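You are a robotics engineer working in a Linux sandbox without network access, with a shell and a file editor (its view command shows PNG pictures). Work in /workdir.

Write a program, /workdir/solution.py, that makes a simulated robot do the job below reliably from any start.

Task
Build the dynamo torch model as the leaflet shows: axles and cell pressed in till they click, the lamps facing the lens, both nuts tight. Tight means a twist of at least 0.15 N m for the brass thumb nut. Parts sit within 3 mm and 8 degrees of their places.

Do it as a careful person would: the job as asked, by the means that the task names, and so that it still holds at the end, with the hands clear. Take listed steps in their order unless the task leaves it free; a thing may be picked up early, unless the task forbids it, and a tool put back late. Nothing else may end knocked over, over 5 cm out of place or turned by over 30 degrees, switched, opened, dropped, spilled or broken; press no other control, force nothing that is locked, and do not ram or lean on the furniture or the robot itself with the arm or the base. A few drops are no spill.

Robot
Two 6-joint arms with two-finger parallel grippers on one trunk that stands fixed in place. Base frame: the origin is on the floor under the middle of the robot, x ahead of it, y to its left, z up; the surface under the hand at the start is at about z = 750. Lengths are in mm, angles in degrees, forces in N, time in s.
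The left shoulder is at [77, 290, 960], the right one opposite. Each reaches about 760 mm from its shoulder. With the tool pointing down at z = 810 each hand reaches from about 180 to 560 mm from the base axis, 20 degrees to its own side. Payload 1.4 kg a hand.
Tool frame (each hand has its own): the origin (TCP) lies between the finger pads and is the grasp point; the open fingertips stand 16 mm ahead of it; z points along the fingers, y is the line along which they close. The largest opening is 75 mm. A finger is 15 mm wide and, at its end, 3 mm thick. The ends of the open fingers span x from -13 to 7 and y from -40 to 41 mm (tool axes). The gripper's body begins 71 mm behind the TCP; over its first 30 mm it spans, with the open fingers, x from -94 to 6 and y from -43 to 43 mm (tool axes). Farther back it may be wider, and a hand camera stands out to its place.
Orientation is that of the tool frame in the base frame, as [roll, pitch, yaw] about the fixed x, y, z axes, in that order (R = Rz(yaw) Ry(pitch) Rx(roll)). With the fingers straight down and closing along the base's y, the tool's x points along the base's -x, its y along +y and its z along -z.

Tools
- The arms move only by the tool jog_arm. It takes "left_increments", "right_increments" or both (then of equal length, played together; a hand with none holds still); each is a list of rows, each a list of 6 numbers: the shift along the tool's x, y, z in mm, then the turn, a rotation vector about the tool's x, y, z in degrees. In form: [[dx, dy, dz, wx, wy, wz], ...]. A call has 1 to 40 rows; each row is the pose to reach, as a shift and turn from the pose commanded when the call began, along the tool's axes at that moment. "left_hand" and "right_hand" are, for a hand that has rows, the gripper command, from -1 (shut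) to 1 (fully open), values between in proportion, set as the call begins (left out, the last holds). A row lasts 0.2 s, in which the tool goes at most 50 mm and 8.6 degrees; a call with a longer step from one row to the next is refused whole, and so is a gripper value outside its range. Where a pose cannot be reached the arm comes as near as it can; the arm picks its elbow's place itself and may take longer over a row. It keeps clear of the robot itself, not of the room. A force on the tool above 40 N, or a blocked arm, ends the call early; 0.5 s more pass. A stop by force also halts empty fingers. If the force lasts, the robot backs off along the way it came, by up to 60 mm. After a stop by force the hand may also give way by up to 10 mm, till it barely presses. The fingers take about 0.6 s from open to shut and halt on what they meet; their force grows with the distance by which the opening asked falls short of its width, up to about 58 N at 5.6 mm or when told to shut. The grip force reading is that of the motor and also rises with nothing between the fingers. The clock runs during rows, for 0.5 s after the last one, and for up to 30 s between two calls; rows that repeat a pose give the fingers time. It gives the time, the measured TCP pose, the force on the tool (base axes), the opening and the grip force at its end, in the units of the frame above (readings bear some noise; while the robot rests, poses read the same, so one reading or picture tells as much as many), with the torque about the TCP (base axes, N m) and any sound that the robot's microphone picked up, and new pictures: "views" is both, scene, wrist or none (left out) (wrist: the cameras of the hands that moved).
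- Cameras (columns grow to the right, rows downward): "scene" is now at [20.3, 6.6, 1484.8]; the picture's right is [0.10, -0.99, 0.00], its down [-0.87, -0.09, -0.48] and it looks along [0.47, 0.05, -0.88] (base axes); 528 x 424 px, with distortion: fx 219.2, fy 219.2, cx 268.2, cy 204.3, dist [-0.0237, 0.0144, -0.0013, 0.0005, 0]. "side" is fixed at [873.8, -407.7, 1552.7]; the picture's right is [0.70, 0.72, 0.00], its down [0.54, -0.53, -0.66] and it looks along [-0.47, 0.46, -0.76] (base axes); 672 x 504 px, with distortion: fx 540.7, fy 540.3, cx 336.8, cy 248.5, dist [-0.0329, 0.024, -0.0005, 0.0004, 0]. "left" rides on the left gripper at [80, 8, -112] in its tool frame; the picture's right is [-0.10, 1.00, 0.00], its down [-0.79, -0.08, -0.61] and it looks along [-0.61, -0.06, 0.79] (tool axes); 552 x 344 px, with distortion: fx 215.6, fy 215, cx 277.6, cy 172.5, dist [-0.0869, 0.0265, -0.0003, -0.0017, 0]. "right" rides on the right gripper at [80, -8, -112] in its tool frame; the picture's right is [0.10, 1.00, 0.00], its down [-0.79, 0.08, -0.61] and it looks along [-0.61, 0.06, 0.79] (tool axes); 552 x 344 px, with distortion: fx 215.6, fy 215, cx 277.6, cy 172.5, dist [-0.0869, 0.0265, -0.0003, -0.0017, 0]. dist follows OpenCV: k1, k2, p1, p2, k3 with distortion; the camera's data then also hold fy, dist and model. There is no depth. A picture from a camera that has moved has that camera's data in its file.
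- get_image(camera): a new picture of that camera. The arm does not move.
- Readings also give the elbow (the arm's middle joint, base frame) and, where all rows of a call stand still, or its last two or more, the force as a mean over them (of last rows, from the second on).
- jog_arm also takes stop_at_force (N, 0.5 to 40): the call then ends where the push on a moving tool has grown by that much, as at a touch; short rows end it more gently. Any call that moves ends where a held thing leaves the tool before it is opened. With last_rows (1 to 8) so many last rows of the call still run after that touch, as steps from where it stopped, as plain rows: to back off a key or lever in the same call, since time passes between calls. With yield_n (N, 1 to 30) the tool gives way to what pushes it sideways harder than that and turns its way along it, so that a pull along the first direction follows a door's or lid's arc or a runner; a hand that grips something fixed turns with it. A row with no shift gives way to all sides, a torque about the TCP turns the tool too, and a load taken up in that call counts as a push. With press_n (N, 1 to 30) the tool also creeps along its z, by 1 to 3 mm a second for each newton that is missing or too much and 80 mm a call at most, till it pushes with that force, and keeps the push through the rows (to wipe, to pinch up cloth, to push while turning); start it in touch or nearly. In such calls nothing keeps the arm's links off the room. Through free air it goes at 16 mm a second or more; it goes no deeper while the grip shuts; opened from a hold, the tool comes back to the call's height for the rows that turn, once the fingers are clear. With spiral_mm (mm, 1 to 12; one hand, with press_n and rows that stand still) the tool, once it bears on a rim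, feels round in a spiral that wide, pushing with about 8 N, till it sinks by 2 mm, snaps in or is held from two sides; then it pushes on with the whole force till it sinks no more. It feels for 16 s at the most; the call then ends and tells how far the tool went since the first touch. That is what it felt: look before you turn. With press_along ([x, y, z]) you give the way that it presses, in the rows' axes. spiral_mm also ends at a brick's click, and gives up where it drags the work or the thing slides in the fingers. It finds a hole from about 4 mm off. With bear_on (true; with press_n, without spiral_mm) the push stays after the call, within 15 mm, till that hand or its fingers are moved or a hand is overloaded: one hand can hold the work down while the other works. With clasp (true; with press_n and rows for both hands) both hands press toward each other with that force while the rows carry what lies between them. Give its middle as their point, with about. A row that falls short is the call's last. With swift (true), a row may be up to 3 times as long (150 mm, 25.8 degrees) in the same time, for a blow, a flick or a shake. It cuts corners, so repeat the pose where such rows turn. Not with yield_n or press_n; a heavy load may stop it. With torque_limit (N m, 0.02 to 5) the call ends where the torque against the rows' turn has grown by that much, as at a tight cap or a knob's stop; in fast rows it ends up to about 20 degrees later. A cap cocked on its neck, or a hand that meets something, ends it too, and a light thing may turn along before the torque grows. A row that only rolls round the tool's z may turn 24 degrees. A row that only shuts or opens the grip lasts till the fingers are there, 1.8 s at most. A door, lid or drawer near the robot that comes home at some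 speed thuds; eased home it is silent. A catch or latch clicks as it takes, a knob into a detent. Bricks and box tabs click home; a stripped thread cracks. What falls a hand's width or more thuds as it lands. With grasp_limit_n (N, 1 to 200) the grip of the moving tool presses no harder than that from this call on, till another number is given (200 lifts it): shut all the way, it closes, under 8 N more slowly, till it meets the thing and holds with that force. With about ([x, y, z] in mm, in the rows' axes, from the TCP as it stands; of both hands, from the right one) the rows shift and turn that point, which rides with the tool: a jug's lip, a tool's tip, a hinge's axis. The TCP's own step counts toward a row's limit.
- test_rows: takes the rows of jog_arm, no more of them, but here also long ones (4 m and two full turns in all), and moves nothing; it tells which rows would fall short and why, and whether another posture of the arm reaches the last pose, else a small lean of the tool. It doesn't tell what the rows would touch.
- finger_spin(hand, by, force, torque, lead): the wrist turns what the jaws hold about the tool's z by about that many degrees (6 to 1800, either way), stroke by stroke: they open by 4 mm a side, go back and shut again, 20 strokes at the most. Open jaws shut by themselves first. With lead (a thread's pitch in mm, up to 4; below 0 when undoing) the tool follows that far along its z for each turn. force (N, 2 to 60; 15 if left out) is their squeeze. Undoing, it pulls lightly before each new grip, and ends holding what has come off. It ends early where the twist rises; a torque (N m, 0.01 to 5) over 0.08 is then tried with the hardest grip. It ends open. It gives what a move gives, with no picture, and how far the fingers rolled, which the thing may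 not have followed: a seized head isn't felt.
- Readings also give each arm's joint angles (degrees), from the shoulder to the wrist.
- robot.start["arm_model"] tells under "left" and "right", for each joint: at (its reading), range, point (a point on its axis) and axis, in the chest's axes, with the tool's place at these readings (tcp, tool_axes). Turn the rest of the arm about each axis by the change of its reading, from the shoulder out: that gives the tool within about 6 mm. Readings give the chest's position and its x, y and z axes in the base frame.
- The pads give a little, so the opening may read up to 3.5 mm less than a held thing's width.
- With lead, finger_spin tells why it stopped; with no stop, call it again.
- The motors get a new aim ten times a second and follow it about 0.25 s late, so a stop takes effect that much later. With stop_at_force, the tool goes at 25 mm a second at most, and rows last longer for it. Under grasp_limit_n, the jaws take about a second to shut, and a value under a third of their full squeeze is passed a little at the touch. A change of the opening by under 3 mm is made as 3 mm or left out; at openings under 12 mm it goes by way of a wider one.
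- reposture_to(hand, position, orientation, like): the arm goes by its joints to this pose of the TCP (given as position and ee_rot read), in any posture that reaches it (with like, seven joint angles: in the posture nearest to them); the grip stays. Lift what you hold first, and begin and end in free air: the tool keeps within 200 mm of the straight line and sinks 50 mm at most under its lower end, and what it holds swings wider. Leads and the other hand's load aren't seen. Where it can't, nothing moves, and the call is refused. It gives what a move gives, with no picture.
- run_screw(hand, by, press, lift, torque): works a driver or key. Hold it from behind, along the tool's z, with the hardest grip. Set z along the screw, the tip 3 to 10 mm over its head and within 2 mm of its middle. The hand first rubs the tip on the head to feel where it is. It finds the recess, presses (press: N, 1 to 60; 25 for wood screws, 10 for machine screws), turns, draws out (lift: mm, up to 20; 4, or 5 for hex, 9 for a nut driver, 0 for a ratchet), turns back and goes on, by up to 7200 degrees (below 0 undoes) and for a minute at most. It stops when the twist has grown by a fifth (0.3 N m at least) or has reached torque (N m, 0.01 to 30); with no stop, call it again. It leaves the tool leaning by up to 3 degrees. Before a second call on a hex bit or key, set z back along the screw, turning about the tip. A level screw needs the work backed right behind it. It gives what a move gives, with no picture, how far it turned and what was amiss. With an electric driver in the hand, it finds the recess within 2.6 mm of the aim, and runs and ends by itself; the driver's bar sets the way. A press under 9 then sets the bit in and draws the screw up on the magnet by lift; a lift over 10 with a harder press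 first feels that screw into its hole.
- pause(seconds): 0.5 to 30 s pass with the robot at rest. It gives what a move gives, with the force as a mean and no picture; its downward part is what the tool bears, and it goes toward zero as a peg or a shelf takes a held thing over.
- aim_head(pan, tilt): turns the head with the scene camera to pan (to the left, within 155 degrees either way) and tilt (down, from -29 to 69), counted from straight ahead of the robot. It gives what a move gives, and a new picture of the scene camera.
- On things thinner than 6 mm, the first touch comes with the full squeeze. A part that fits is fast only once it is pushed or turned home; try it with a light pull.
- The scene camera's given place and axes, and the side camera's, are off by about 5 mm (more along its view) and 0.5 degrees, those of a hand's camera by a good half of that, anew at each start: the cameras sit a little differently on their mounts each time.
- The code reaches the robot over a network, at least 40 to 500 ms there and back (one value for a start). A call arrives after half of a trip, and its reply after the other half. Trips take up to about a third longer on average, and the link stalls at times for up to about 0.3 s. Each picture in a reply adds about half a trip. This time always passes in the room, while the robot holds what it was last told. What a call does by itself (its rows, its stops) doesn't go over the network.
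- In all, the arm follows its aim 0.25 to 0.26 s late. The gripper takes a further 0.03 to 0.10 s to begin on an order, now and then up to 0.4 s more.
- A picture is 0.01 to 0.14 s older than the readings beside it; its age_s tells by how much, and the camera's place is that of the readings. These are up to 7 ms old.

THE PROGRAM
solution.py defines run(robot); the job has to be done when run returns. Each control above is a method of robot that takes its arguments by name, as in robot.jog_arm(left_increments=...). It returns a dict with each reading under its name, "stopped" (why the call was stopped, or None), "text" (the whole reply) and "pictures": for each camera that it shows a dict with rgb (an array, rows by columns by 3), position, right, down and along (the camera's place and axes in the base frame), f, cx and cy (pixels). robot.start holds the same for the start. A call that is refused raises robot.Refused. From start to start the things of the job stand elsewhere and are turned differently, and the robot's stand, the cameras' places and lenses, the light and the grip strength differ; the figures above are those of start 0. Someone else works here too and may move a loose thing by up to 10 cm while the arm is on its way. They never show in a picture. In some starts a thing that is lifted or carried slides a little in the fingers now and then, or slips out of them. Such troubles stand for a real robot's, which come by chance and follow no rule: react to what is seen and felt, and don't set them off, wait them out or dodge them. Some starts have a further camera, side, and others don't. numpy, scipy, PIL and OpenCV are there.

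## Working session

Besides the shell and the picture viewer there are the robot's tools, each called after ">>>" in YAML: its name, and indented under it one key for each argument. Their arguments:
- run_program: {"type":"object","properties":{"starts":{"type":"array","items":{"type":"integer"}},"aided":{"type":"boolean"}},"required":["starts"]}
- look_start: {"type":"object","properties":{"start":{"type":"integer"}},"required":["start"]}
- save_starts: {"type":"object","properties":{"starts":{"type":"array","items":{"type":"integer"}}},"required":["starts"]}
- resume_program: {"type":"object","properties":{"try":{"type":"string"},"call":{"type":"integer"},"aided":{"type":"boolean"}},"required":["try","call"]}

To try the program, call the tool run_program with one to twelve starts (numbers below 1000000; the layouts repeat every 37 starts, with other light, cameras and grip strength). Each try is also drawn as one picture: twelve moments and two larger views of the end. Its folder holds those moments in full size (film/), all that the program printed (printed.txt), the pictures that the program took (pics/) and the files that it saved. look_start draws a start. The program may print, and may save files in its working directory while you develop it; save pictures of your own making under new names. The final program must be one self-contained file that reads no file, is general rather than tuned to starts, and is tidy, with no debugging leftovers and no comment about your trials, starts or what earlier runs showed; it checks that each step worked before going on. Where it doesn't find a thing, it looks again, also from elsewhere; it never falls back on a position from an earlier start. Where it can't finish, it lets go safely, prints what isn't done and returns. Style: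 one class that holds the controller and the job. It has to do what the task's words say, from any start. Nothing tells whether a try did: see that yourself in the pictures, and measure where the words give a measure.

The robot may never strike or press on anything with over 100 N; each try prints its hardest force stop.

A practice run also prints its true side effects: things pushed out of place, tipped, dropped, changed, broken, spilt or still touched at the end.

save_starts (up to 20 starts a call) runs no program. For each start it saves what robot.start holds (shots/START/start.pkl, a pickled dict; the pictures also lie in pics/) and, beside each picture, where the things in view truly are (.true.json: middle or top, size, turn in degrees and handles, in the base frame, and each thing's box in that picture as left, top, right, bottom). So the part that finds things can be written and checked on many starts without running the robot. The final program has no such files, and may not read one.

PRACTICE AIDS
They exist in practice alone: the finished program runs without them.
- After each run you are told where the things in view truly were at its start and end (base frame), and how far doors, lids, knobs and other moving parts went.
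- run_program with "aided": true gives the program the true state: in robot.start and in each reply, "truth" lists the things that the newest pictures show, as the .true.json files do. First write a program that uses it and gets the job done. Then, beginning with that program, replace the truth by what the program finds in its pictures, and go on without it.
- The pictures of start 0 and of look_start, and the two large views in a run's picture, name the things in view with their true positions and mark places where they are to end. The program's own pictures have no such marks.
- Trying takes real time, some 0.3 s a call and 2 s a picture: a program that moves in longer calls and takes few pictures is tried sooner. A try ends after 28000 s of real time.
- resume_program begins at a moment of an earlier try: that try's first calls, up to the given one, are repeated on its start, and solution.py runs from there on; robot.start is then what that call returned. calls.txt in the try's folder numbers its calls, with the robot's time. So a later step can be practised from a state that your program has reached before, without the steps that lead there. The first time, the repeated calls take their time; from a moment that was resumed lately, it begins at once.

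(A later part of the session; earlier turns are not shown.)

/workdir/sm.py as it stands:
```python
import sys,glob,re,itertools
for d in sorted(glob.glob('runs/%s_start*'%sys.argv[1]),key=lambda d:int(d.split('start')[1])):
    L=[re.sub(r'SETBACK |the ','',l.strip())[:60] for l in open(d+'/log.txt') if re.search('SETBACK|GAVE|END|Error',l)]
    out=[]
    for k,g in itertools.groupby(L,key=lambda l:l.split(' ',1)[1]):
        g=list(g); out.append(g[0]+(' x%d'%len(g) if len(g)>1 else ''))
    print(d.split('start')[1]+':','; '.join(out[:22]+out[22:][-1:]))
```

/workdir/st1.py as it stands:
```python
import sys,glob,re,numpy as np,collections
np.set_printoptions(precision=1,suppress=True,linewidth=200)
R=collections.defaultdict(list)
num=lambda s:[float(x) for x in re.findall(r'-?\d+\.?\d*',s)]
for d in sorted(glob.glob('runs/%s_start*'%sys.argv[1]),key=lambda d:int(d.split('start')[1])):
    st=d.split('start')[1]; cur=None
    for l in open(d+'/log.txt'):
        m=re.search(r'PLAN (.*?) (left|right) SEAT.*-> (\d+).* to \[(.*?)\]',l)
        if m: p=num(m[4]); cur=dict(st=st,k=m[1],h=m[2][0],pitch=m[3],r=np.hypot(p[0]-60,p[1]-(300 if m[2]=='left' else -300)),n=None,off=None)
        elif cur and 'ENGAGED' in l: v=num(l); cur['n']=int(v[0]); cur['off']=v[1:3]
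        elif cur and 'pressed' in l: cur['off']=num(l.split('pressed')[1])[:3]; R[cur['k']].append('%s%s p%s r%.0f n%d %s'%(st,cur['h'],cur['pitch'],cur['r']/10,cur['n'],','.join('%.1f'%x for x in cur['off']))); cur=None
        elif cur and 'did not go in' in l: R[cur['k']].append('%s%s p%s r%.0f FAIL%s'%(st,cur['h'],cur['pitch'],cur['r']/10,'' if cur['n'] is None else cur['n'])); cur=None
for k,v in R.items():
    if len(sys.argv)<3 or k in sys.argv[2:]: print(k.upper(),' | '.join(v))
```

>>> run_program:
  starts: [0,4,5,7,8,10,13,17,22,23,29,36]
  aided: true

```text
start 0: the program ran to its end; ended at 868 s after 503 calls; force stops 0; side effects: model flywheel is still touched; picture: runs/046_start0/film.png
truly, at the start (base frame, mm): torch model case middle [455.0, 95.0, 805.0], turned -90.0 degrees; toothed lever middle [342.0, 355.0, 765.0], turned -113.0 degrees; black pinion middle [425.0, 470.0, 772.0], turned -155.0 degrees; copper coil middle [301.0, 202.0, 766.0], turned 34.0 degrees; model flywheel middle [631.0, 303.0, 766.0], turned -14.0 degrees; short white pinion middle [514.0, 284.0, 767.0], turned 179.0 degrees; yellow gear middle [631.0, 416.0, 769.0], turned 28.0 degrees; red switch block middle [294.0, -57.0, 770.0], turned 143.0 degrees; lamp board middle [474.0, -126.0, 780.0], turned -13.0 degrees; model reflector middle [258.0, -312.0, 760.0], turned 134.0 degrees; model lens middle [437.0, -245.0, 780.0], turned -90.0 degrees; spacer sleeve middle [358.0, -137.0, 784.0], turned 178.0 degrees; spacer sleeve middle [267.0, -162.0, 757.0], turned -100.0 degrees; clear cover middle [592.0, 95.0, 776.0], turned -90.0 degrees; steel axle middle [587.0, -120.0, 787.0], turned -90.0 degrees; steel axle middle [587.0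, -175.0, 787.0], turned -90.0 degrees
truly, at the end (base frame, mm): torch model case middle [444.0, 95.0, 805.0], turned -87.0 degrees; toothed lever middle [418.0, 132.0, 791.0], turned -88.0 degrees; black pinion middle [458.0, 166.0, 798.0], turned 146.0 degrees; copper coil middle [474.0, 113.0, 792.0], turned 13.0 degrees; model flywheel middle [473.0, 112.0, 805.0], turned 153.0 degrees; short white pinion middle [514.0, 284.0, 767.0], turned 179.0 degrees; yellow gear middle [631.0, 416.0, 769.0], turned 28.0 degrees; red switch block middle [294.0, -57.0, 770.0], turned 143.0 degrees; lamp board middle [474.0, -126.0, 780.0], turned -13.0 degrees; model reflector middle [258.0, -312.0, 760.0], turned 134.0 degrees; model lens middle [437.0, -245.0, 780.0], turned -90.0 degrees; spacer sleeve middle [358.0, -137.0, 784.0], turned 178.0 degrees; spacer sleeve middle [267.0, -162.0, 757.0], turned -100.0 degrees; clear cover middle [592.0, 95.0, 776.0], turned -90.0 degrees; steel axle middle [421.0, 79.0, 805.0], turned -72.0 degrees; steel axle middle [458.0, 166.0, 805.0], turned -132.0 degrees
": rows.round(3).tolist()}, **options)
                 ~~~~~~~~~~~~~~~~~~^^^^^^^^^^^^^^^^^^^^^^^^^^^^^^^^^^^^^^^^^^^^^^^^^^^^^^^^^^^^^
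  File "<string>", line 13, in call
KeyboardInterrupt: wall cap

undone [6, 7, 8, 9, 10, 11, 12, 13, 14, 15, 16, 17, 18]

start 4: the program ran to its end; ended at 887 s after 516 calls; force stops 0; side effects: model flywheel is still touched; picture: runs/046_start4/film.png
truly, at the start (base frame, mm): torch model case middle [455.0, 45.0, 805.0], turned -90.0 degrees; toothed lever middle [366.0, 313.0, 765.0], turned -90.0 degrees; black pinion middle [265.0, 375.0, 761.0], turned 90.0 degrees; copper coil middle [492.0, 260.0, 766.0], turned -90.0 degrees; model flywheel middle [606.0, 237.0, 766.0], turned 126.0 degrees; short white pinion middle [443.0, 293.0, 767.0], turned 176.0 degrees; yellow gear middle [546.0, 363.0, 769.0], turned 93.0 degrees; red switch block middle [318.0, -134.0, 770.0], turned 136.0 degrees; lamp board middle [397.0, -191.0, 780.0], turned -156.0 degrees; model reflector middle [446.0, -260.0, 778.0], turned 79.0 degrees; model lens middle [437.0, -295.0, 780.0], turned -90.0 degrees; spacer sleeve middle [483.0, -165.0, 784.0], turned 140.0 degrees; spacer sleeve middle [489.0, -216.0, 784.0], turned 33.0 degrees; clear cover middle [592.0, 45.0, 776.0], turned -90.0 degrees; steel axle middle [587.0, -170.0, 787.0], turned -90.0 degrees; steel axle middle [587.0, -225.0, 787.0], turned -90.0 degrees
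truly, at the end (base frame, mm): torch model case middle [454.0, 44.0, 805.0], turned -90.0 degrees; toothed lever middle [430.0, 83.0, 791.0], turned -90.0 degrees; black pinion middle [472.0, 114.0, 798.0], turned -106.0 degrees; copper coil middle [485.0, 62.0, 792.0], turned 179.0 degrees; model flywheel middle [431.0, 394.0, 766.0], turned -54.0 degrees; short white pinion middle [443.0, 293.0, 767.0], turned 176.0 degrees; yellow gear middle [546.0, 363.0, 769.0], turned 93.0 degrees; red switch block middle [318.0, -134.0, 770.0], turned 136.0 degrees; lamp board middle [397.0, -191.0, 780.0], turned -156.0 degrees; model reflector middle [446.0, -260.0, 778.0], turned 79.0 degrees; model lens middle [437.0, -295.0, 780.0], turned -90.0 degrees; spacer sleeve middle [483.0, -165.0, 784.0], turned 140.0 degrees; spacer sleeve middle [489.0, -216.0, 784.0], turned 33.0 degrees; clear cover middle [592.0, 45.0, 776.0], turned -90.0 degrees; steel axle middle [472.0, 114.0, 805.0], turned -74.0 degrees; steel axle middle [485.0, 62.0, 806.0], turned -10.0 degrees
": rows.round(3).tolist()}, **options)
                 ~~~~~~~~~~~~~~~~~~^^^^^^^^^^^^^^^^^^^^^^^^^^^^^^^^^^^^^^^^^^^^^^^^^^^^^^^^^^^^^
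  File "<string>", line 13, in call
KeyboardInterrupt: wall cap

undone [6, 7, 8, 9, 10, 11, 12, 13, 14, 15, 16, 17, 18]

start 5: the program ran to its end; ended at 1038 s after 698 calls; force stops 0; side effects: none; picture: runs/046_start5/film.png
truly, at the start (base frame, mm): torch model case middle [459.0, 137.0, 805.0], turned -91.0 degrees; toothed lever middle [373.0, 406.0, 765.0], turned -91.0 degrees; black pinion middle [378.0, 550.0, 761.0], turned 169.0 degrees; copper coil middle [594.0, 335.0, 766.0], turned 156.0 degrees; model flywheel middle [332.0, 215.0, 766.0], turned 97.0 degrees; short white pinion middle [583.0, 273.0, 767.0], turned -13.0 degrees; yellow gear middle [498.0, 416.0, 769.0], turned -18.0 degrees; red switch block middle [341.0, -57.0, 770.0], turned -28.0 degrees; lamp board middle [438.0, -76.0, 780.0], turned -91.0 degrees; model reflector middle [494.0, -149.0, 778.0], turned 30.0 degrees; model lens middle [437.0, -202.0, 780.0], turned -91.0 degrees; spacer sleeve middle [553.0, -80.0, 784.0], turned -6.0 degrees; spacer sleeve middle [308.0, -151.0, 784.0], turned -96.0 degrees; clear cover middle [596.0, 136.0, 776.0], turned -91.0 degrees; steel axle middle [588.0, -79.0, 787.0], turned -91.0 degrees; steel axle middle [587.0, -134.0, 787.0], turned -91.0 degrees
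truly, at the end (base frame, mm): torch model case middle [458.0, 137.0, 805.0], turned -91.0 degrees; toothed lever middle [434.0, 176.0, 791.0], turned -91.0 degrees; black pinion middle [476.0, 207.0, 798.0], turned 2.0 degrees; copper coil middle [491.0, 155.0, 792.0], turned 125.0 degrees; model flywheel middle [491.0, 155.0, 803.0], turned -95.0 degrees; short white pinion middle [491.0, 155.0, 816.0], turned 157.0 degrees; yellow gear middle [475.0, 207.0, 819.0], turned -49.0 degrees; red switch block middle [434.0, 80.0, 796.0], turned 90.0 degrees; lamp board middle [438.0, -76.0, 780.0], turned -91.0 degrees; model reflector middle [494.0, -149.0, 778.0], turned 30.0 degrees; model lens middle [437.0, -202.0, 780.0], turned -91.0 degrees; spacer sleeve middle [553.0, -80.0, 784.0], turned -6.0 degrees; spacer sleeve middle [308.0, -151.0, 784.0], turned -96.0 degrees; clear cover middle [596.0, 136.0, 776.0], turned -91.0 degrees; steel axle middle [476.0, 207.0, 805.0], turned -106.0 degrees; steel axle middle [490.0, 155.0, 805.0], turned 0.0 degrees
undone [11, 12, 13, 14, 15, 16, 17, 18]

start 7: the program ran to its end; ended at 793 s after 529 calls; force stops 0; side effects: none; picture: runs/046_start7/film.png
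truly, at the start (base frame, mm): torch model case middle [355.0, 45.0, 805.0], turned -90.0 degrees; toothed lever middle [266.0, 313.0, 765.0], turned -90.0 degrees; black pinion middle [218.0, 404.0, 772.0], turned 89.0 degrees; copper coil middle [392.0, 260.0, 766.0], turned -90.0 degrees; model flywheel middle [492.0, 248.0, 766.0], turned 104.0 degrees; short white pinion middle [367.0, 325.0, 767.0], turned -90.0 degrees; yellow gear middle [467.0, 365.0, 769.0], turned -90.0 degrees; red switch block middle [251.0, -97.0, 770.0], turned 160.0 degrees; lamp board middle [393.0, -156.0, 780.0], turned 115.0 degrees; model reflector middle [330.0, -354.0, 768.0], turned 111.0 degrees; model lens middle [337.0, -295.0, 780.0], turned -90.0 degrees; spacer sleeve middle [458.0, -173.0, 784.0], turned 78.0 degrees; spacer sleeve middle [512.0, -287.0, 784.0], turned 91.0 degrees; clear cover middle [492.0, 45.0, 776.0], turned -90.0 degrees; steel axle middle [487.0, -170.0, 787.0], turned -90.0 degrees; steel axle middle [487.0, -225.0, 787.0], turned -90.0 degrees
truly, at the end (base frame, mm): torch model case middle [355.0, 45.0, 805.0], turned -90.0 degrees; toothed lever middle [331.0, 83.0, 791.0], turned -90.0 degrees; black pinion middle [372.0, 115.0, 798.0], turned -17.0 degrees; copper coil middle [387.0, 63.0, 792.0], turned -75.0 degrees; model flywheel middle [387.0, 64.0, 803.0], turned 28.0 degrees; short white pinion middle [386.0, 64.0, 816.0], turned -89.0 degrees; yellow gear middle [371.0, 115.0, 819.0], turned -106.0 degrees; red switch block middle [331.0, -12.0, 796.0], turned -90.0 degrees; lamp board middle [393.0, -156.0, 780.0], turned 115.0 degrees; model reflector middle [330.0, -354.0, 768.0], turned 111.0 degrees; model lens middle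 [337.0, -295.0, 780.0], turned -90.0 degrees; spacer sleeve middle [458.0, -173.0, 784.0], turned 78.0 degrees; spacer sleeve middle [512.0, -287.0, 784.0], turned 91.0 degrees; clear cover middle [492.0, 45.0, 776.0], turned -90.0 degrees; steel axle middle [386.0, 63.0, 805.0], turned -180.0 degrees; steel axle middle [372.0, 115.0, 805.0], turned 150.0 degrees
undone [11, 12, 13, 14, 15, 16, 17, 18]

start 8: the program ran to its end; ended at 922 s after 546 calls; force stops 0; side effects: none; picture: runs/046_start8/film.png
truly, at the start (base frame, mm): torch model case middle [455.0, 95.0, 805.0], turned -90.0 degrees; toothed lever middle [366.0, 363.0, 765.0], turned -90.0 degrees; black pinion middle [376.0, 454.0, 772.0], turned -87.0 degrees; copper coil middle [323.0, 84.0, 766.0], turned -145.0 degrees; model flywheel middle [639.0, 312.0, 764.0], turned -133.0 degrees; short white pinion middle [310.0, 264.0, 767.0], turned 114.0 degrees; yellow gear middle [567.0, 415.0, 769.0], turned -90.0 degrees; red switch block middle [619.0, -85.0, 770.0], turned 35.0 degrees; lamp board middle [477.0, -108.0, 780.0], turned 28.0 degrees; model reflector middle [363.0, -234.0, 778.0], turned 75.0 degrees; model lens middle [437.0, -245.0, 780.0], turned -90.0 degrees; spacer sleeve middle [379.0, -144.0, 784.0], turned -11.0 degrees; spacer sleeve middle [360.0, -299.0, 774.0], turned 143.0 degrees; clear cover middle [592.0, 95.0, 776.0], turned -90.0 degrees; steel axle middle [587.0, -120.0, 787.0], turned -90.0 degrees; steel axle middle [587.0, -175.0, 787.0], turned -90.0 degrees
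truly, at the end (base frame, mm): torch model case middle [454.0, 95.0, 805.0], turned -90.0 degrees; toothed lever middle [366.0, 363.0, 765.0], turned -90.0 degrees; black pinion middle [376.0, 454.0, 772.0], turned -87.0 degrees; copper coil middle [323.0, 84.0, 766.0], turned -145.0 degrees; model flywheel middle [639.0, 312.0, 764.0], turned -133.0 degrees; short white pinion middle [310.0, 264.0, 767.0], turned 114.0 degrees; yellow gear middle [567.0, 415.0, 769.0], turned -90.0 degrees; red switch block middle [619.0, -85.0, 770.0], turned 35.0 degrees; lamp board middle [466.0, 6.0, 806.0], turned -90.0 degrees; model reflector middle [466.0, -17.0, 804.0], turned -91.0 degrees; model lens middle [466.0, -38.0, 806.0], turned 90.0 degrees; spacer sleeve middle [467.0, 223.0, 810.0], turned 5.0 degrees; spacer sleeve middle [466.0, 33.0, 810.0], turned -98.0 degrees; clear cover middle [467.0, 127.0, 836.0], turned -90.0 degrees; steel axle middle [587.0, -120.0, 787.0], turned -90.0 degrees; steel axle middle [587.0, -175.0, 787.0], turned -90.0 degrees
undone [0, 1, 2, 3, 4, 5, 6, 7, 8, 9]

start 10: the program ran to its end; ended at 622 s after 499 calls; force stops 0; side effects: none; picture: runs/046_start10/film.png
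truly, at the start (base frame, mm): torch model case middle [355.0, 145.0, 805.0], turned -90.0 degrees; toothed lever middle [257.0, 454.0, 765.0], turned -177.0 degrees; black pinion middle [367.0, 485.0, 772.0], turned -90.0 degrees; copper coil middle [367.0, 354.0, 766.0], turned 20.0 degrees; model flywheel middle [503.0, 352.0, 766.0], turned 86.0 degrees; short white pinion middle [254.0, 349.0, 767.0], turned -44.0 degrees; yellow gear middle [467.0, 465.0, 769.0], turned -90.0 degrees; red switch block middle [225.0, -51.0, 770.0], turned 103.0 degrees; lamp board middle [440.0, -62.0, 780.0], turned 177.0 degrees; model reflector middle [276.0, -276.0, 760.0], turned 9.0 degrees; model lens middle [337.0, -195.0, 780.0], turned -90.0 degrees; spacer sleeve middle [393.0, -70.0, 784.0], turned -3.0 degrees; spacer sleeve middle [458.0, -176.0, 784.0], turned 79.0 degrees; clear cover middle [492.0, 145.0, 776.0], turned -90.0 degrees; steel axle middle [487.0, -70.0, 787.0], turned -90.0 degrees; steel axle middle [487.0, -125.0, 787.0], turned -90.0 degrees
truly, at the end (base frame, mm): torch model case middle [355.0, 145.0, 805.0], turned -90.0 degrees; toothed lever middle [331.0, 183.0, 791.0], turned -90.0 degrees; black pinion middle [372.0, 215.0, 798.0], turned -146.0 degrees; copper coil middle [387.0, 162.0, 792.0], turned -11.0 degrees; model flywheel middle [387.0, 163.0, 803.0], turned 146.0 degrees; short white pinion middle [387.0, 162.0, 816.0], turned -116.0 degrees; yellow gear middle [372.0, 215.0, 819.0], turned -120.0 degrees; red switch block middle [330.0, 86.0, 796.0], turned 90.0 degrees; lamp board middle [440.0, -62.0, 780.0], turned 177.0 degrees; model reflector middle [276.0, -276.0, 760.0], turned 9.0 degrees; model lens middle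 [337.0, -195.0, 780.0], turned -90.0 degrees; spacer sleeve middle [393.0, -70.0, 784.0], turned -3.0 degrees; spacer sleeve middle [458.0, -176.0, 784.0], turned 79.0 degrees; clear cover middle [492.0, 145.0, 776.0], turned -90.0 degrees; steel axle middle [372.0, 215.0, 806.0], turned 60.0 degrees; steel axle middle [331.0, 130.0, 805.0], turned 151.0 degrees
undone [11, 12, 13, 14, 15, 16, 17, 18]

start 13: the program ran to its end; ended at 695 s after 424 calls; force stops 0; side effects: none; picture: runs/046_start13/film.png
truly, at the start (base frame, mm): torch model case middle [393.0, 141.0, 805.0], turned -91.0 degrees; toothed lever middle [289.0, 392.0, 765.0], turned 117.0 degrees; black pinion middle [416.0, 473.0, 772.0], turned -73.0 degrees; copper coil middle [451.0, 406.0, 766.0], turned 126.0 degrees; model flywheel middle [574.0, 302.0, 765.0], turned 26.0 degrees; short white pinion middle [279.0, 156.0, 767.0], turned 117.0 degrees; yellow gear middle [558.0, 401.0, 769.0], turned -10.0 degrees; red switch block middle [246.0, -71.0, 770.0], turned 44.0 degrees; lamp board middle [302.0, -63.0, 780.0], turned -39.0 degrees; model reflector middle [431.0, -145.0, 778.0], turned -136.0 degrees; model lens middle [372.0, -199.0, 780.0], turned -91.0 degrees; spacer sleeve middle [525.0, -48.0, 784.0], turned 27.0 degrees; spacer sleeve middle [235.0, -121.0, 784.0], turned -91.0 degrees; clear cover middle [530.0, 140.0, 776.0], turned -91.0 degrees; steel axle middle [523.0, -75.0, 787.0], turned -91.0 degrees; steel axle middle [523.0, -130.0, 787.0], turned -91.0 degrees
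truly, at the end (base frame, mm): torch model case middle [393.0, 141.0, 805.0], turned -91.0 degrees; toothed lever middle [370.0, 180.0, 791.0], turned -91.0 degrees; black pinion middle [411.0, 211.0, 798.0], turned -131.0 degrees; copper coil middle [424.0, 159.0, 792.0], turned 5.0 degrees; model flywheel middle [574.0, 302.0, 765.0], turned 26.0 degrees; short white pinion middle [279.0, 156.0, 767.0], turned 117.0 degrees; yellow gear middle [412.0, 211.0, 819.0], turned -86.0 degrees; red switch block middle [368.0, 84.0, 796.0], turned -91.0 degrees; lamp board middle [302.0, -63.0, 780.0], turned -39.0 degrees; model reflector middle [431.0, -145.0, 778.0], turned -136.0 degrees; model lens middle [372.0, -199.0, 780.0], turned -91.0 degrees; spacer sleeve middle [525.0, -48.0, 784.0], turned 27.0 degrees; spacer sleeve middle [235.0, -121.0, 784.0], turned -91.0 degrees; clear cover middle [530.0, 140.0, 776.0], turned -91.0 degrees; steel axle middle [411.0, 211.0, 806.0], turned -106.0 degrees; steel axle middle [369.0, 126.0, 805.0], turned -45.0 degrees
undone [6, 8, 11, 12, 13, 14, 15, 16, 17, 18]

start 17: the program ran to its end; ended at 1183 s after 735 calls; force stops 0; side effects: none; picture: runs/046_start17/film.png
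truly, at the start (base frame, mm): torch model case middle [405.0, 95.0, 805.0], turned -90.0 degrees; toothed lever middle [292.0, 364.0, 765.0], turned 149.0 degrees; black pinion middle [436.0, 501.0, 761.0], turned 18.0 degrees; copper coil middle [433.0, 320.0, 766.0], turned -67.0 degrees; model flywheel middle [553.0, 270.0, 766.0], turned -168.0 degrees; short white pinion middle [420.0, 394.0, 767.0], turned -18.0 degrees; yellow gear middle [517.0, 415.0, 769.0], turned -90.0 degrees; red switch block middle [244.0, -16.0, 770.0], turned 66.0 degrees; lamp board middle [338.0, -105.0, 780.0], turned -88.0 degrees; model reflector middle [364.0, -318.0, 760.0], turned -127.0 degrees; model lens middle [387.0, -245.0, 780.0], turned -90.0 degrees; spacer sleeve middle [472.0, -120.0, 784.0], turned -90.0 degrees; spacer sleeve middle [381.0, -214.0, 784.0], turned 14.0 degrees; clear cover middle [542.0, 95.0, 776.0], turned -90.0 degrees; steel axle middle [537.0, -120.0, 787.0], turned -90.0 degrees; steel axle middle [537.0, -175.0, 787.0], turned -90.0 degrees
truly, at the end (base frame, mm): torch model case middle [405.0, 95.0, 805.0], turned -90.0 degrees; toothed lever middle [381.0, 134.0, 791.0], turned -90.0 degrees; black pinion middle [422.0, 166.0, 798.0], turned 45.0 degrees; copper coil middle [436.0, 113.0, 792.0], turned 14.0 degrees; model flywheel middle [437.0, 113.0, 803.0], turned -64.0 degrees; short white pinion middle [437.0, 114.0, 816.0], turned -125.0 degrees; yellow gear middle [423.0, 166.0, 819.0], turned -131.0 degrees; red switch block middle [381.0, 37.0, 796.0], turned 90.0 degrees; lamp board middle [338.0, -105.0, 780.0], turned -88.0 degrees; model reflector middle [364.0, -318.0, 760.0], turned -127.0 degrees; model lens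 middle [387.0, -245.0, 780.0], turned -90.0 degrees; spacer sleeve middle [472.0, -120.0, 784.0], turned -90.0 degrees; spacer sleeve middle [381.0, -214.0, 784.0], turned 14.0 degrees; clear cover middle [542.0, 95.0, 776.0], turned -90.0 degrees; steel axle middle [423.0, 165.0, 805.0], turned -121.0 degrees; steel axle middle [381.0, 80.0, 805.0], turned -56.0 degrees
undone [11, 12, 13, 14, 15, 16, 17, 18]

start 22: the program ran to its end; ended at 1714 s after 1054 calls; force stops 0; side effects: none; picture: runs/046_start22/film.png
truly, at the start (base frame, mm): torch model case middle [455.0, 45.0, 805.0], turned -90.0 degrees; toothed lever middle [366.0, 313.0, 765.0], turned -90.0 degrees; black pinion middle [364.0, 407.0, 772.0], turned 146.0 degrees; copper coil middle [297.0, 132.0, 766.0], turned 21.0 degrees; model flywheel middle [458.0, 255.0, 766.0], turned -8.0 degrees; short white pinion middle [586.0, 203.0, 767.0], turned 109.0 degrees; yellow gear middle [616.0, 346.0, 769.0], turned -123.0 degrees; red switch block middle [542.0, -139.0, 770.0], turned 140.0 degrees; lamp board middle [487.0, -143.0, 780.0], turned 77.0 degrees; model reflector middle [381.0, -246.0, 778.0], turned -70.0 degrees; model lens middle [437.0, -295.0, 780.0], turned -90.0 degrees; spacer sleeve middle [488.0, -211.0, 784.0], turned 77.0 degrees; spacer sleeve middle [505.0, -262.0, 784.0], turned 72.0 degrees; clear cover middle [592.0, 45.0, 776.0], turned -90.0 degrees; steel axle middle [587.0, -170.0, 787.0], turned -90.0 degrees; steel axle middle [587.0, -225.0, 787.0], turned -90.0 degrees
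truly, at the end (base frame, mm): torch model case middle [455.0, 45.0, 805.0], turned -90.0 degrees; toothed lever middle [366.0, 313.0, 765.0], turned -90.0 degrees; black pinion middle [364.0, 407.0, 772.0], turned 146.0 degrees; copper coil middle [297.0, 132.0, 766.0], turned 21.0 degrees; model flywheel middle [458.0, 255.0, 766.0], turned -8.0 degrees; short white pinion middle [586.0, 203.0, 767.0], turned 109.0 degrees; yellow gear middle [616.0, 346.0, 769.0], turned -123.0 degrees; red switch block middle [542.0, -139.0, 770.0], turned 140.0 degrees; lamp board middle [467.0, -44.0, 806.0], turned -90.0 degrees; model reflector middle [467.0, -66.0, 804.0], turned -90.0 degrees; model lens middle [466.0, -88.0, 806.0], turned 90.0 degrees; spacer sleeve middle [468.0, 174.0, 810.0], turned 123.0 degrees; spacer sleeve middle [467.0, -16.0, 810.0], turned -33.0 degrees; clear cover middle [466.0, 79.0, 837.0], turned -90.0 degrees; steel axle middle [587.0, -170.0, 787.0], turned -90.0 degrees; steel axle middle [587.0, -225.0, 787.0], turned -90.0 degrees
": rows.round(3).tolist()}, **options)
                 ~~~~~~~~~~~~~~~~~~^^^^^^^^^^^^^^^^^^^^^^^^^^^^^^^^^^^^^^^^^^^^^^^^^^^^^^^^^^^^^
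  File "<string>", line 13, in call
KeyboardInterrupt: wall cap

undone [0, 1, 2, 3, 4, 5, 6, 7, 8, 9, 18]

start 23: the program ran to its end; ended at 890 s after 848 calls; force stops 0; side effects: none; picture: runs/046_start23/film.png
truly, at the start (base frame, mm): torch model case middle [455.0, 145.0, 805.0], turned -90.0 degrees; toothed lever middle [366.0, 413.0, 765.0], turned -90.0 degrees; black pinion middle [357.0, 548.0, 761.0], turned 174.0 degrees; copper coil middle [473.0, 429.0, 766.0], turned -90.0 degrees; model flywheel middle [554.0, 359.0, 766.0], turned -163.0 degrees; short white pinion middle [318.0, 249.0, 767.0], turned 178.0 degrees; yellow gear middle [567.0, 465.0, 769.0], turned -90.0 degrees; red switch block middle [567.0, -18.0, 770.0], turned -148.0 degrees; lamp board middle [499.0, -77.0, 780.0], turned 174.0 degrees; model reflector middle [483.0, -250.0, 774.0], turned -11.0 degrees; model lens middle [437.0, -195.0, 780.0], turned -90.0 degrees; spacer sleeve middle [544.0, -75.0, 784.0], turned 163.0 degrees; spacer sleeve middle [495.0, -126.0, 784.0], turned 127.0 degrees; clear cover middle [592.0, 145.0, 776.0], turned -90.0 degrees; steel axle middle [587.0, -70.0, 787.0], turned -90.0 degrees; steel axle middle [587.0, -125.0, 787.0], turned -90.0 degrees
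truly, at the end (base frame, mm): torch model case middle [455.0, 145.0, 805.0], turned -90.0 degrees; toothed lever middle [431.0, 183.0, 791.0], turned -91.0 degrees; black pinion middle [471.0, 215.0, 798.0], turned 109.0 degrees; copper coil middle [486.0, 163.0, 792.0], turned 0.0 degrees; model flywheel middle [486.0, 163.0, 803.0], turned 25.0 degrees; short white pinion middle [486.0, 163.0, 816.0], turned 87.0 degrees; yellow gear middle [471.0, 216.0, 819.0], turned -105.0 degrees; red switch block middle [431.0, 86.0, 796.0], turned -90.0 degrees; lamp board middle [499.0, -77.0, 780.0], turned 174.0 degrees; model reflector middle [483.0, -250.0, 774.0], turned -11.0 degrees; model lens middle [437.0, -195.0, 780.0], turned -90.0 degrees; spacer sleeve middle [544.0, -75.0, 784.0], turned 163.0 degrees; spacer sleeve middle [495.0, -126.0, 784.0], turned 127.0 degrees; clear cover middle [592.0, 145.0, 776.0], turned -90.0 degrees; steel axle middle [471.0, 215.0, 805.0], turned 102.0 degrees; steel axle middle [431.0, 130.0, 805.0], turned -60.0 degrees
undone [11, 12, 13, 14, 15, 16, 17, 18]

start 29: the program ran to its end; ended at 1497 s after 817 calls; force stops 0; side effects: model nut1 is still touched; picture: runs/046_start29/film.png
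truly, at the start (base frame, mm): torch model case middle [355.0, 145.0, 805.0], turned -90.0 degrees; toothed lever middle [260.0, 412.0, 765.0], turned -164.0 degrees; black pinion middle [389.0, 538.0, 761.0], turned 176.0 degrees; copper coil middle [392.0, 360.0, 766.0], turned -90.0 degrees; model flywheel middle [539.0, 388.0, 764.0], turned -148.0 degrees; short white pinion middle [219.0, 138.0, 767.0], turned 155.0 degrees; yellow gear middle [431.0, 450.0, 769.0], turned -171.0 degrees; red switch block middle [237.0, 26.0, 770.0], turned -34.0 degrees; lamp board middle [245.0, -66.0, 780.0], turned 71.0 degrees; model reflector middle [405.0, -147.0, 778.0], turned -140.0 degrees; model lens middle [337.0, -195.0, 780.0], turned -90.0 degrees; spacer sleeve middle [422.0, -70.0, 784.0], turned -90.0 degrees; spacer sleeve middle [474.0, -259.0, 757.0], turned 175.0 degrees; clear cover middle [492.0, 145.0, 776.0], turned -90.0 degrees; steel axle middle [487.0, -70.0, 787.0], turned -90.0 degrees; steel axle middle [487.0, -125.0, 787.0], turned -90.0 degrees
truly, at the end (base frame, mm): torch model case middle [354.0, 145.0, 805.0], turned -90.0 degrees; toothed lever middle [260.0, 412.0, 765.0], turned -164.0 degrees; black pinion middle [389.0, 538.0, 761.0], turned 176.0 degrees; copper coil middle [392.0, 360.0, 766.0], turned -90.0 degrees; model flywheel middle [539.0, 388.0, 764.0], turned -148.0 degrees; short white pinion middle [219.0, 138.0, 767.0], turned 155.0 degrees; yellow gear middle [431.0, 450.0, 769.0], turned -171.0 degrees; red switch block middle [237.0, 26.0, 770.0], turned -34.0 degrees; lamp board middle [366.0, 56.0, 806.0], turned -90.0 degrees; model reflector middle [366.0, 33.0, 804.0], turned -89.0 degrees; model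 lens middle [367.0, 12.0, 806.0], turned -91.0 degrees; spacer sleeve middle [366.0, 273.0, 810.0], turned 133.0 degrees; spacer sleeve middle [366.0, 83.0, 810.0], turned 37.0 degrees; clear cover middle [365.0, 178.0, 836.0], turned -90.0 degrees; steel axle middle [487.0, -70.0, 787.0], turned -90.0 degrees; steel axle middle [487.0, -125.0, 787.0], turned -90.0 degrees
": rows.round(3).tolist()}, **options)
                 ~~~~~~~~~~~~~~~~~~^^^^^^^^^^^^^^^^^^^^^^^^^^^^^^^^^^^^^^^^^^^^^^^^^^^^^^^^^^^^^
  File "<string>", line 13, in call
KeyboardInterrupt: wall cap

undone [0, 1, 2, 3, 4, 5, 6, 7, 8, 9, 18]

start 36: the program ran to its end; ended at 1459 s after 778 calls; force stops 0; side effects: none; picture: runs/046_start36/film.png
truly, at the start (base frame, mm): torch model case middle [370.0, 131.0, 805.0], turned -96.0 degrees; toothed lever middle [316.0, 413.0, 765.0], turned -90.0 degrees; black pinion middle [399.0, 511.0, 772.0], turned 17.0 degrees; copper coil middle [432.0, 363.0, 766.0], turned -8.0 degrees; model flywheel middle [513.0, 367.0, 766.0], turned -11.0 degrees; short white pinion middle [500.0, 280.0, 767.0], turned -83.0 degrees; yellow gear middle [517.0, 465.0, 769.0], turned -90.0 degrees; red switch block middle [229.0, -69.0, 765.0], turned -169.0 degrees; lamp board middle [419.0, -72.0, 780.0], turned 166.0 degrees; model reflector middle [236.0, -246.0, 768.0], turned 34.0 degrees; model lens middle [387.0, -195.0, 780.0], turned -90.0 degrees; spacer sleeve middle [461.0, -64.0, 784.0], turned -50.0 degrees; spacer sleeve middle [571.0, -138.0, 784.0], turned -170.0 degrees; clear cover middle [542.0, 145.0, 776.0], turned -90.0 degrees; steel axle middle [537.0, -70.0, 787.0], turned -90.0 degrees; steel axle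 middle [537.0, -125.0, 787.0], turned -90.0 degrees
truly, at the end (base frame, mm): torch model case middle [370.0, 132.0, 805.0], turned -96.0 degrees; toothed lever middle [316.0, 413.0, 765.0], turned -90.0 degrees; black pinion middle [399.0, 511.0, 772.0], turned 17.0 degrees; copper coil middle [432.0, 363.0, 766.0], turned -8.0 degrees; model flywheel middle [513.0, 367.0, 766.0], turned -11.0 degrees; short white pinion middle [500.0, 280.0, 767.0], turned -83.0 degrees; yellow gear middle [517.0, 465.0, 769.0], turned -90.0 degrees; red switch block middle [229.0, -69.0, 765.0], turned -169.0 degrees; lamp board middle [372.0, 43.0, 806.0], turned -97.0 degrees; model reflector middle [369.0, 20.0, 804.0], turned -96.0 degrees; model lens middle [367.0, -2.0, 806.0], turned -97.0 degrees; spacer sleeve middle [397.0, 257.0, 810.0], turned -159.0 degrees; spacer sleeve middle [375.0, 69.0, 810.0], turned -59.0 degrees; clear cover middle [386.0, 164.0, 836.0], turned 83.0 degrees; steel axle middle [537.0, -70.0, 787.0], turned -90.0 degrees; steel axle middle [537.0, -125.0, 787.0], turned -90.0 degrees
undone [0, 1, 2, 3, 4, 5, 6, 7, 8, 9]
```

```bash
cd /workdir; python3 sm.py 046; python3 st1.py 046 | fold -w 250; for s in 0 4 5 7 8 10 13 17 22 23 29 36; do echo -n "$s: "; grep -E "STEP" runs/046_start$s/log.txt | grep "try 0" | awk '{printf "%s@%s/%s ", $6, substr($1,4), substr($3,2)}'; echo; done
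```

```text
0: #445 flywheel did not go in; #479 case is no longer where it was; END #503 t868 cpu26 rss226
4: #503 flywheel did not go in; END #516 t886 cpu27 rss225
5: #578 cell slipped out of fingers; END #698 t1038 cpu56 rss229
7: #33 no free way for right arm; #191 lever is no longer where it was; END #529 t793 cpu41 rss308
8: #154 right arm fell short; END #546 t922 cpu23 rss232
10: #458 cell is no longer where it was; END #499 t622 cpu25 rss226
13: #265 no free way for left arm x6; #315 GAVE UP 6 flywheel; #360 switch is no longer where it was; END #424 t695 cpu37 rss232
17: #191 black pinion is no longer where it was; #517 white pinion did not go in; END #735 t1183 cpu45 rss228
22: #75 cell slipped out of fingers; #183 cell was not found; #439 lens did not go in; #703 cover did not go in; #728 left arm fell short x2; #776 nut was not caught x6; END #1054 t1714 cpu119 rss285
23: END #2 t5 cpu2 rss166; #314 flywheel slipped out of fingers; #333 flywheel is no longer where it was; #538 cell slipped out of fingers; END #588 t890 cpu49 rss237
29: #275 lens did not go in; #672 nut is no longer where it was; #694 no free way for left arm; END #817 t1497 cpu61 rss237
36: #117 no free way for right arm; #534 no way to move nut x3; #676 nut did not get to its seat; END #778 t1459 cpu72 rss236
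AXLE 0r p37 r62 n0 -5.0,-1.3,-5.6 | 0r p30 r59 n0 -3.4,1.2,-7.2 | 0r p22 r53 n0 -1.6,0.7,-3.3 | 4r p30 r59 n0 -4.3,-0.8,-3.5 | 4r p23 r56 n0 -1.7,-0.4,-6.0 | 4r p15 r50 n0 -3.1,0.8,-3.4 | 5l p0 r43 n0 0.4,0.8,-1.3 | 5l p0 r46 n0 0.3,1.4,-2.6 | 5r p30
 r57 n0 -2.0,-1.4,-3.5 | 7r p7 r52 n0 -2.7,-0.2,-3.9 | 7r p0 r49 n0 1.0,-2.1,-2.7 | 7r p0 r43 n0 1.5,0.3,-2.2 | 10l p30 r32 n0 -2.3,-1.1,-1.7 | 10r p30 r57 n0 -0.5,-3.1,-4.3 | 10r p8 r51 n1 -2.6,-0.8,-4.4 | 13l p0 r36 n0 0.8,0.3,-2.0 | 13r p30 r59 n0
 -2.8,-3.0,-3.8 | 13r p8 r53 n0 -2.3,-0.7,-1.9 | 17r p30 r59 n0 -4.4,-1.4,-4.3 | 17r p22 r56 n3 -1.8,-0.2,-4.6 | 17r p0 r50 n0 -2.3,0.4,0.2 | 23l p0 r43 n0 0.0,-1.2,-1.3 | 23l p0 r46 n0 -0.3,-0.7,-2.0 | 23r p30 r58 n0 -2.5,-0.5,-5.3
COIL 0l p0 r46 n0 -0.0,-0.2,-0.7 | 4l p0 r49 n0 -0.2,-1.1,-0.7 | 5l p7 r46 n1 -0.4,0.1,0.2 | 7l p0 r40 n0 0.9,0.0,-0.2 | 10l p0 r35 n0 1.0,-1.0,0.3 | 13l p0 r39 n0 1.2,-0.0,0.6 | 17l p0 r42 n0 -0.9,0.3,0.4 | 23l p0 r46 n0 -0.6,-0.0,0.6
BLACK PINION 0l p0 r43 n1 -0.6,-1.5,0.1 | 4l p37 r46 n0 -0.6,1.2,-1.1 | 5l p0 r43 n0 -0.5,1.5,-1.2 | 7l p0 r36 n1 -0.5,-0.4,-0.4 | 10l p0 r32 n0 -0.2,0.8,-0.9 | 13l p0 r36 n0 0.7,-0.1,-0.3 | 17l p0 r39 n0 1.3,0.1,0.5 | 23l p38 r43 n0 0.1,1.2,-1.4
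LEVER 0l p0 r43 n0 -0.8,0.2,-0.6 | 4l p0 r46 n0 -0.4,1.1,1.0 | 5l p0 r42 n0 -0.6,0.0,-0.8 | 7l p7 r38 n0 -1.6,1.0,0.2 | 10l p0 r32 n0 -0.2,0.4,0.3 | 13l p0 r35 n0 0.8,1.2,1.3 | 17l p0 r39 n0 -0.2,-0.0,0.0 | 23l p0 r42 n0 1.1,1.6,-0.5
FLYWHEEL 0l p23 r46 FAIL1 | 4l p15 r49 FAIL0 | 5l p0 r46 n0 -1.8,-1.7,-2.0 | 7l p0 r40 n0 -0.9,1.2,-0.1 | 10l p0 r36 n0 1.0,0.5,-0.6 | 17l p0 r42 n0 0.6,-0.6,0.2 | 23l p0 r46 n0 0.0,-0.1,0.9
YELLOW GEAR 5l p0 r43 n0 -0.5,-0.5,1.9 | 7l p0 r36 n0 -1.4,-1.8,0.1 | 10l p0 r32 n1 0.2,1.2,-0.2 | 13l p0 r36 n0 0.6,-0.7,0.7 | 17l p0 r39 n0 0.8,0.8,-0.1 | 23l p15 r43 n0 -0.8,-0.2,-0.8
WHITE PINION 5l p0 r46 n0 0.8,-0.4,-0.8 | 7l p0 r40 n0 -0.8,0.2,-1.2 | 10l p0 r36 n0 1.1,-1.7,-0.4 | 17l p0 r42 FAIL | 17l p0 r42 n0 0.9,0.4,-0.3 | 23l p0 r46 n0 -1.7,-1.6,-1.1
SWITCH 5l p0 r44 n0 -0.1,0.9,-1.4 | 7l p0 r41 n0 0.4,1.0,-1.3 | 10l p0 r35 n0 0.3,-0.6,-2.3 | 13l p7 r38 n0 -0.4,-3.3,-1.9 | 17l p0 r41 n1 0.3,0.5,0.7 | 23r p30 r55 n3 1.6,-3.1,0.1
CELL 5l p8 r48 n0 -0.7,0.9,-3.0 | 7r p0 r46 n0 0.4,-1.2,-2.5 | 8r p22 r57 n0 -2.5,-0.4,-2.3 | 10r p15 r53 n0 1.2,-2.4,-4.2 | 13l p15 r42 n0 -2.1,-0.7,-2.1 | 17l p0 r45 n0 -1.9,-0.9,-0.8 | 22l p7 r52 n0 -1.0,1.7,-3.2 | 23l p22 r48 n0 -0.7,-0.4,-2.8 | 
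29l p0 r39 n0 0.0,1.4,-3.2 | 36l p0 r41 n0 -0.2,1.5,-3.1
LAMP BOARD 8l p8 r49 n1 -1.0,-1.3,0.1 | 22r p7 r49 n0 -0.4,0.9,-1.8 | 29l p0 r39 n0 -0.7,-0.1,-1.1 | 36r p7 r46 n0 -0.2,1.0,-0.1
REFLECTOR 8r p8 r50 n2 -0.6,-1.6,0.6 | 22r p0 r47 n0 -0.1,-0.1,0.1 | 29r p0 r46 n0 -0.5,-0.2,-1.6 | 36r p0 r44 n0 -0.8,1.9,-0.3
LENS 8r p7 r48 n0 -1.0,-0.1,0.2 | 22r p15 r46 FAIL | 22r p8 r46 n0 -1.3,-0.4,-0.7 | 29r p7 r44 FAIL | 29r p8 r44 n0 0.5,-1.6,-2.2 | 36r p7 r43 n2 -0.4,-3.8,-0.2
SLEEVE 8l p15 r41 n0 1.0,2.1,-2.6 | 8r p22 r53 n0 -2.0,1.6,-0.9 | 22l p0 r43 n1 -0.5,1.5,-0.3 | 22r p15 r50 n0 -2.1,-0.2,-3.4 | 29l p7 r32 n1 0.5,-2.5,-0.7 | 29l p0 r38 n0 0.1,2.6,-1.4 | 36l p22 r35 n1 -0.3,-1.8,-0.0 | 36r p23 r48 n0 -0.6,-0.1,-0.2
COVER 8l p23 r44 n0 -0.9,-1.9,-0.9 | 22l p23 r46 FAIL | 22l p23 r46 n0 -1.4,-0.2,1.9 | 29l p0 r34 n1 0.1,2.1,-0.3 | 36l p7 r36 n0 0.2,1.2,0.3
NUT 8l p30 r41 n1 1.2,0.1,0.5 | 8l p7 r48 n0 0.6,0.7,-1.1 | 22l p1 r43 n0 0.7,-0.8,-0.1 | 22r p30 r50 n0 -1.6,0.3,1.8 | 29l p0 r32 n1 1.1,-0.5,0.7 | 29l p53 r38 n0 -0.2,-0.4,0.4 | 36l p22 r35 n3 0.5,1.1,0.5 | 36l p60 r40 n0 0.7,-0.7,0.0
0: 0@27/7 1@28/69 2@30/134 3@31/181 4@33/250 5@35/319 6@37/374 
4: 0@27/7 1@28/61 2@29/115 3@31/173 4@34/272 5@37/395 6@39/446 
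5: 0@27/7 1@29/92 2@31/193 3@33/249 4@34/321 5@38/467 6@40/515 7@42/565 8@43/606 9@48/710 10@50/764 
7: 0@27/6 1@28/52 2@29/108 3@31/148 4@32/209 5@34/273 6@37/353 7@40/434 8@46/662 9@48/708 10@49/744 
8: 10@27/7 11@27/43 12@29/128 13@30/183 14@32/248 15@33/300 16@35/358 17@37/402 18@46/654 
10: 0@27/5 1@28/50 2@29/100 3@31/165 4@32/213 5@33/261 6@35/340 7@37/383 8@38/431 9@43/524 10@44/555 
13: 0@27/8 1@29/109 2@30/155 3@32/202 4@33/262 5@35/318 6@38/403 7@40/521 9@42/571 10@44/645 
17: 0@27/8 1@28/57 2@31/179 3@33/232 4@35/298 5@39/440 6@42/546 7@44/605 8@46/660 9@57/925 10@00/1008 
22: 10@27/7 11@36/464 12@38/546 13@38/578 14@43/742 15@46/870 16@47/922 17@53/1070 18@03/1412 
23: 0@27/5 1@29/141 2@31/231 3@33/284 4@34/336 5@37/440 6@39/486 7@42/601 8@43/648 9@45/695 10@49/781 
29: 10@27/8 11@30/166 12@32/274 13@33/330 14@38/509 15@40/595 16@45/788 17@48/886 18@58/1154 
36: 10@27/6 11@30/151 12@31/193 13@33/301 14@34/360 15@36/446 16@41/564 17@43/619 18@54/932 
```

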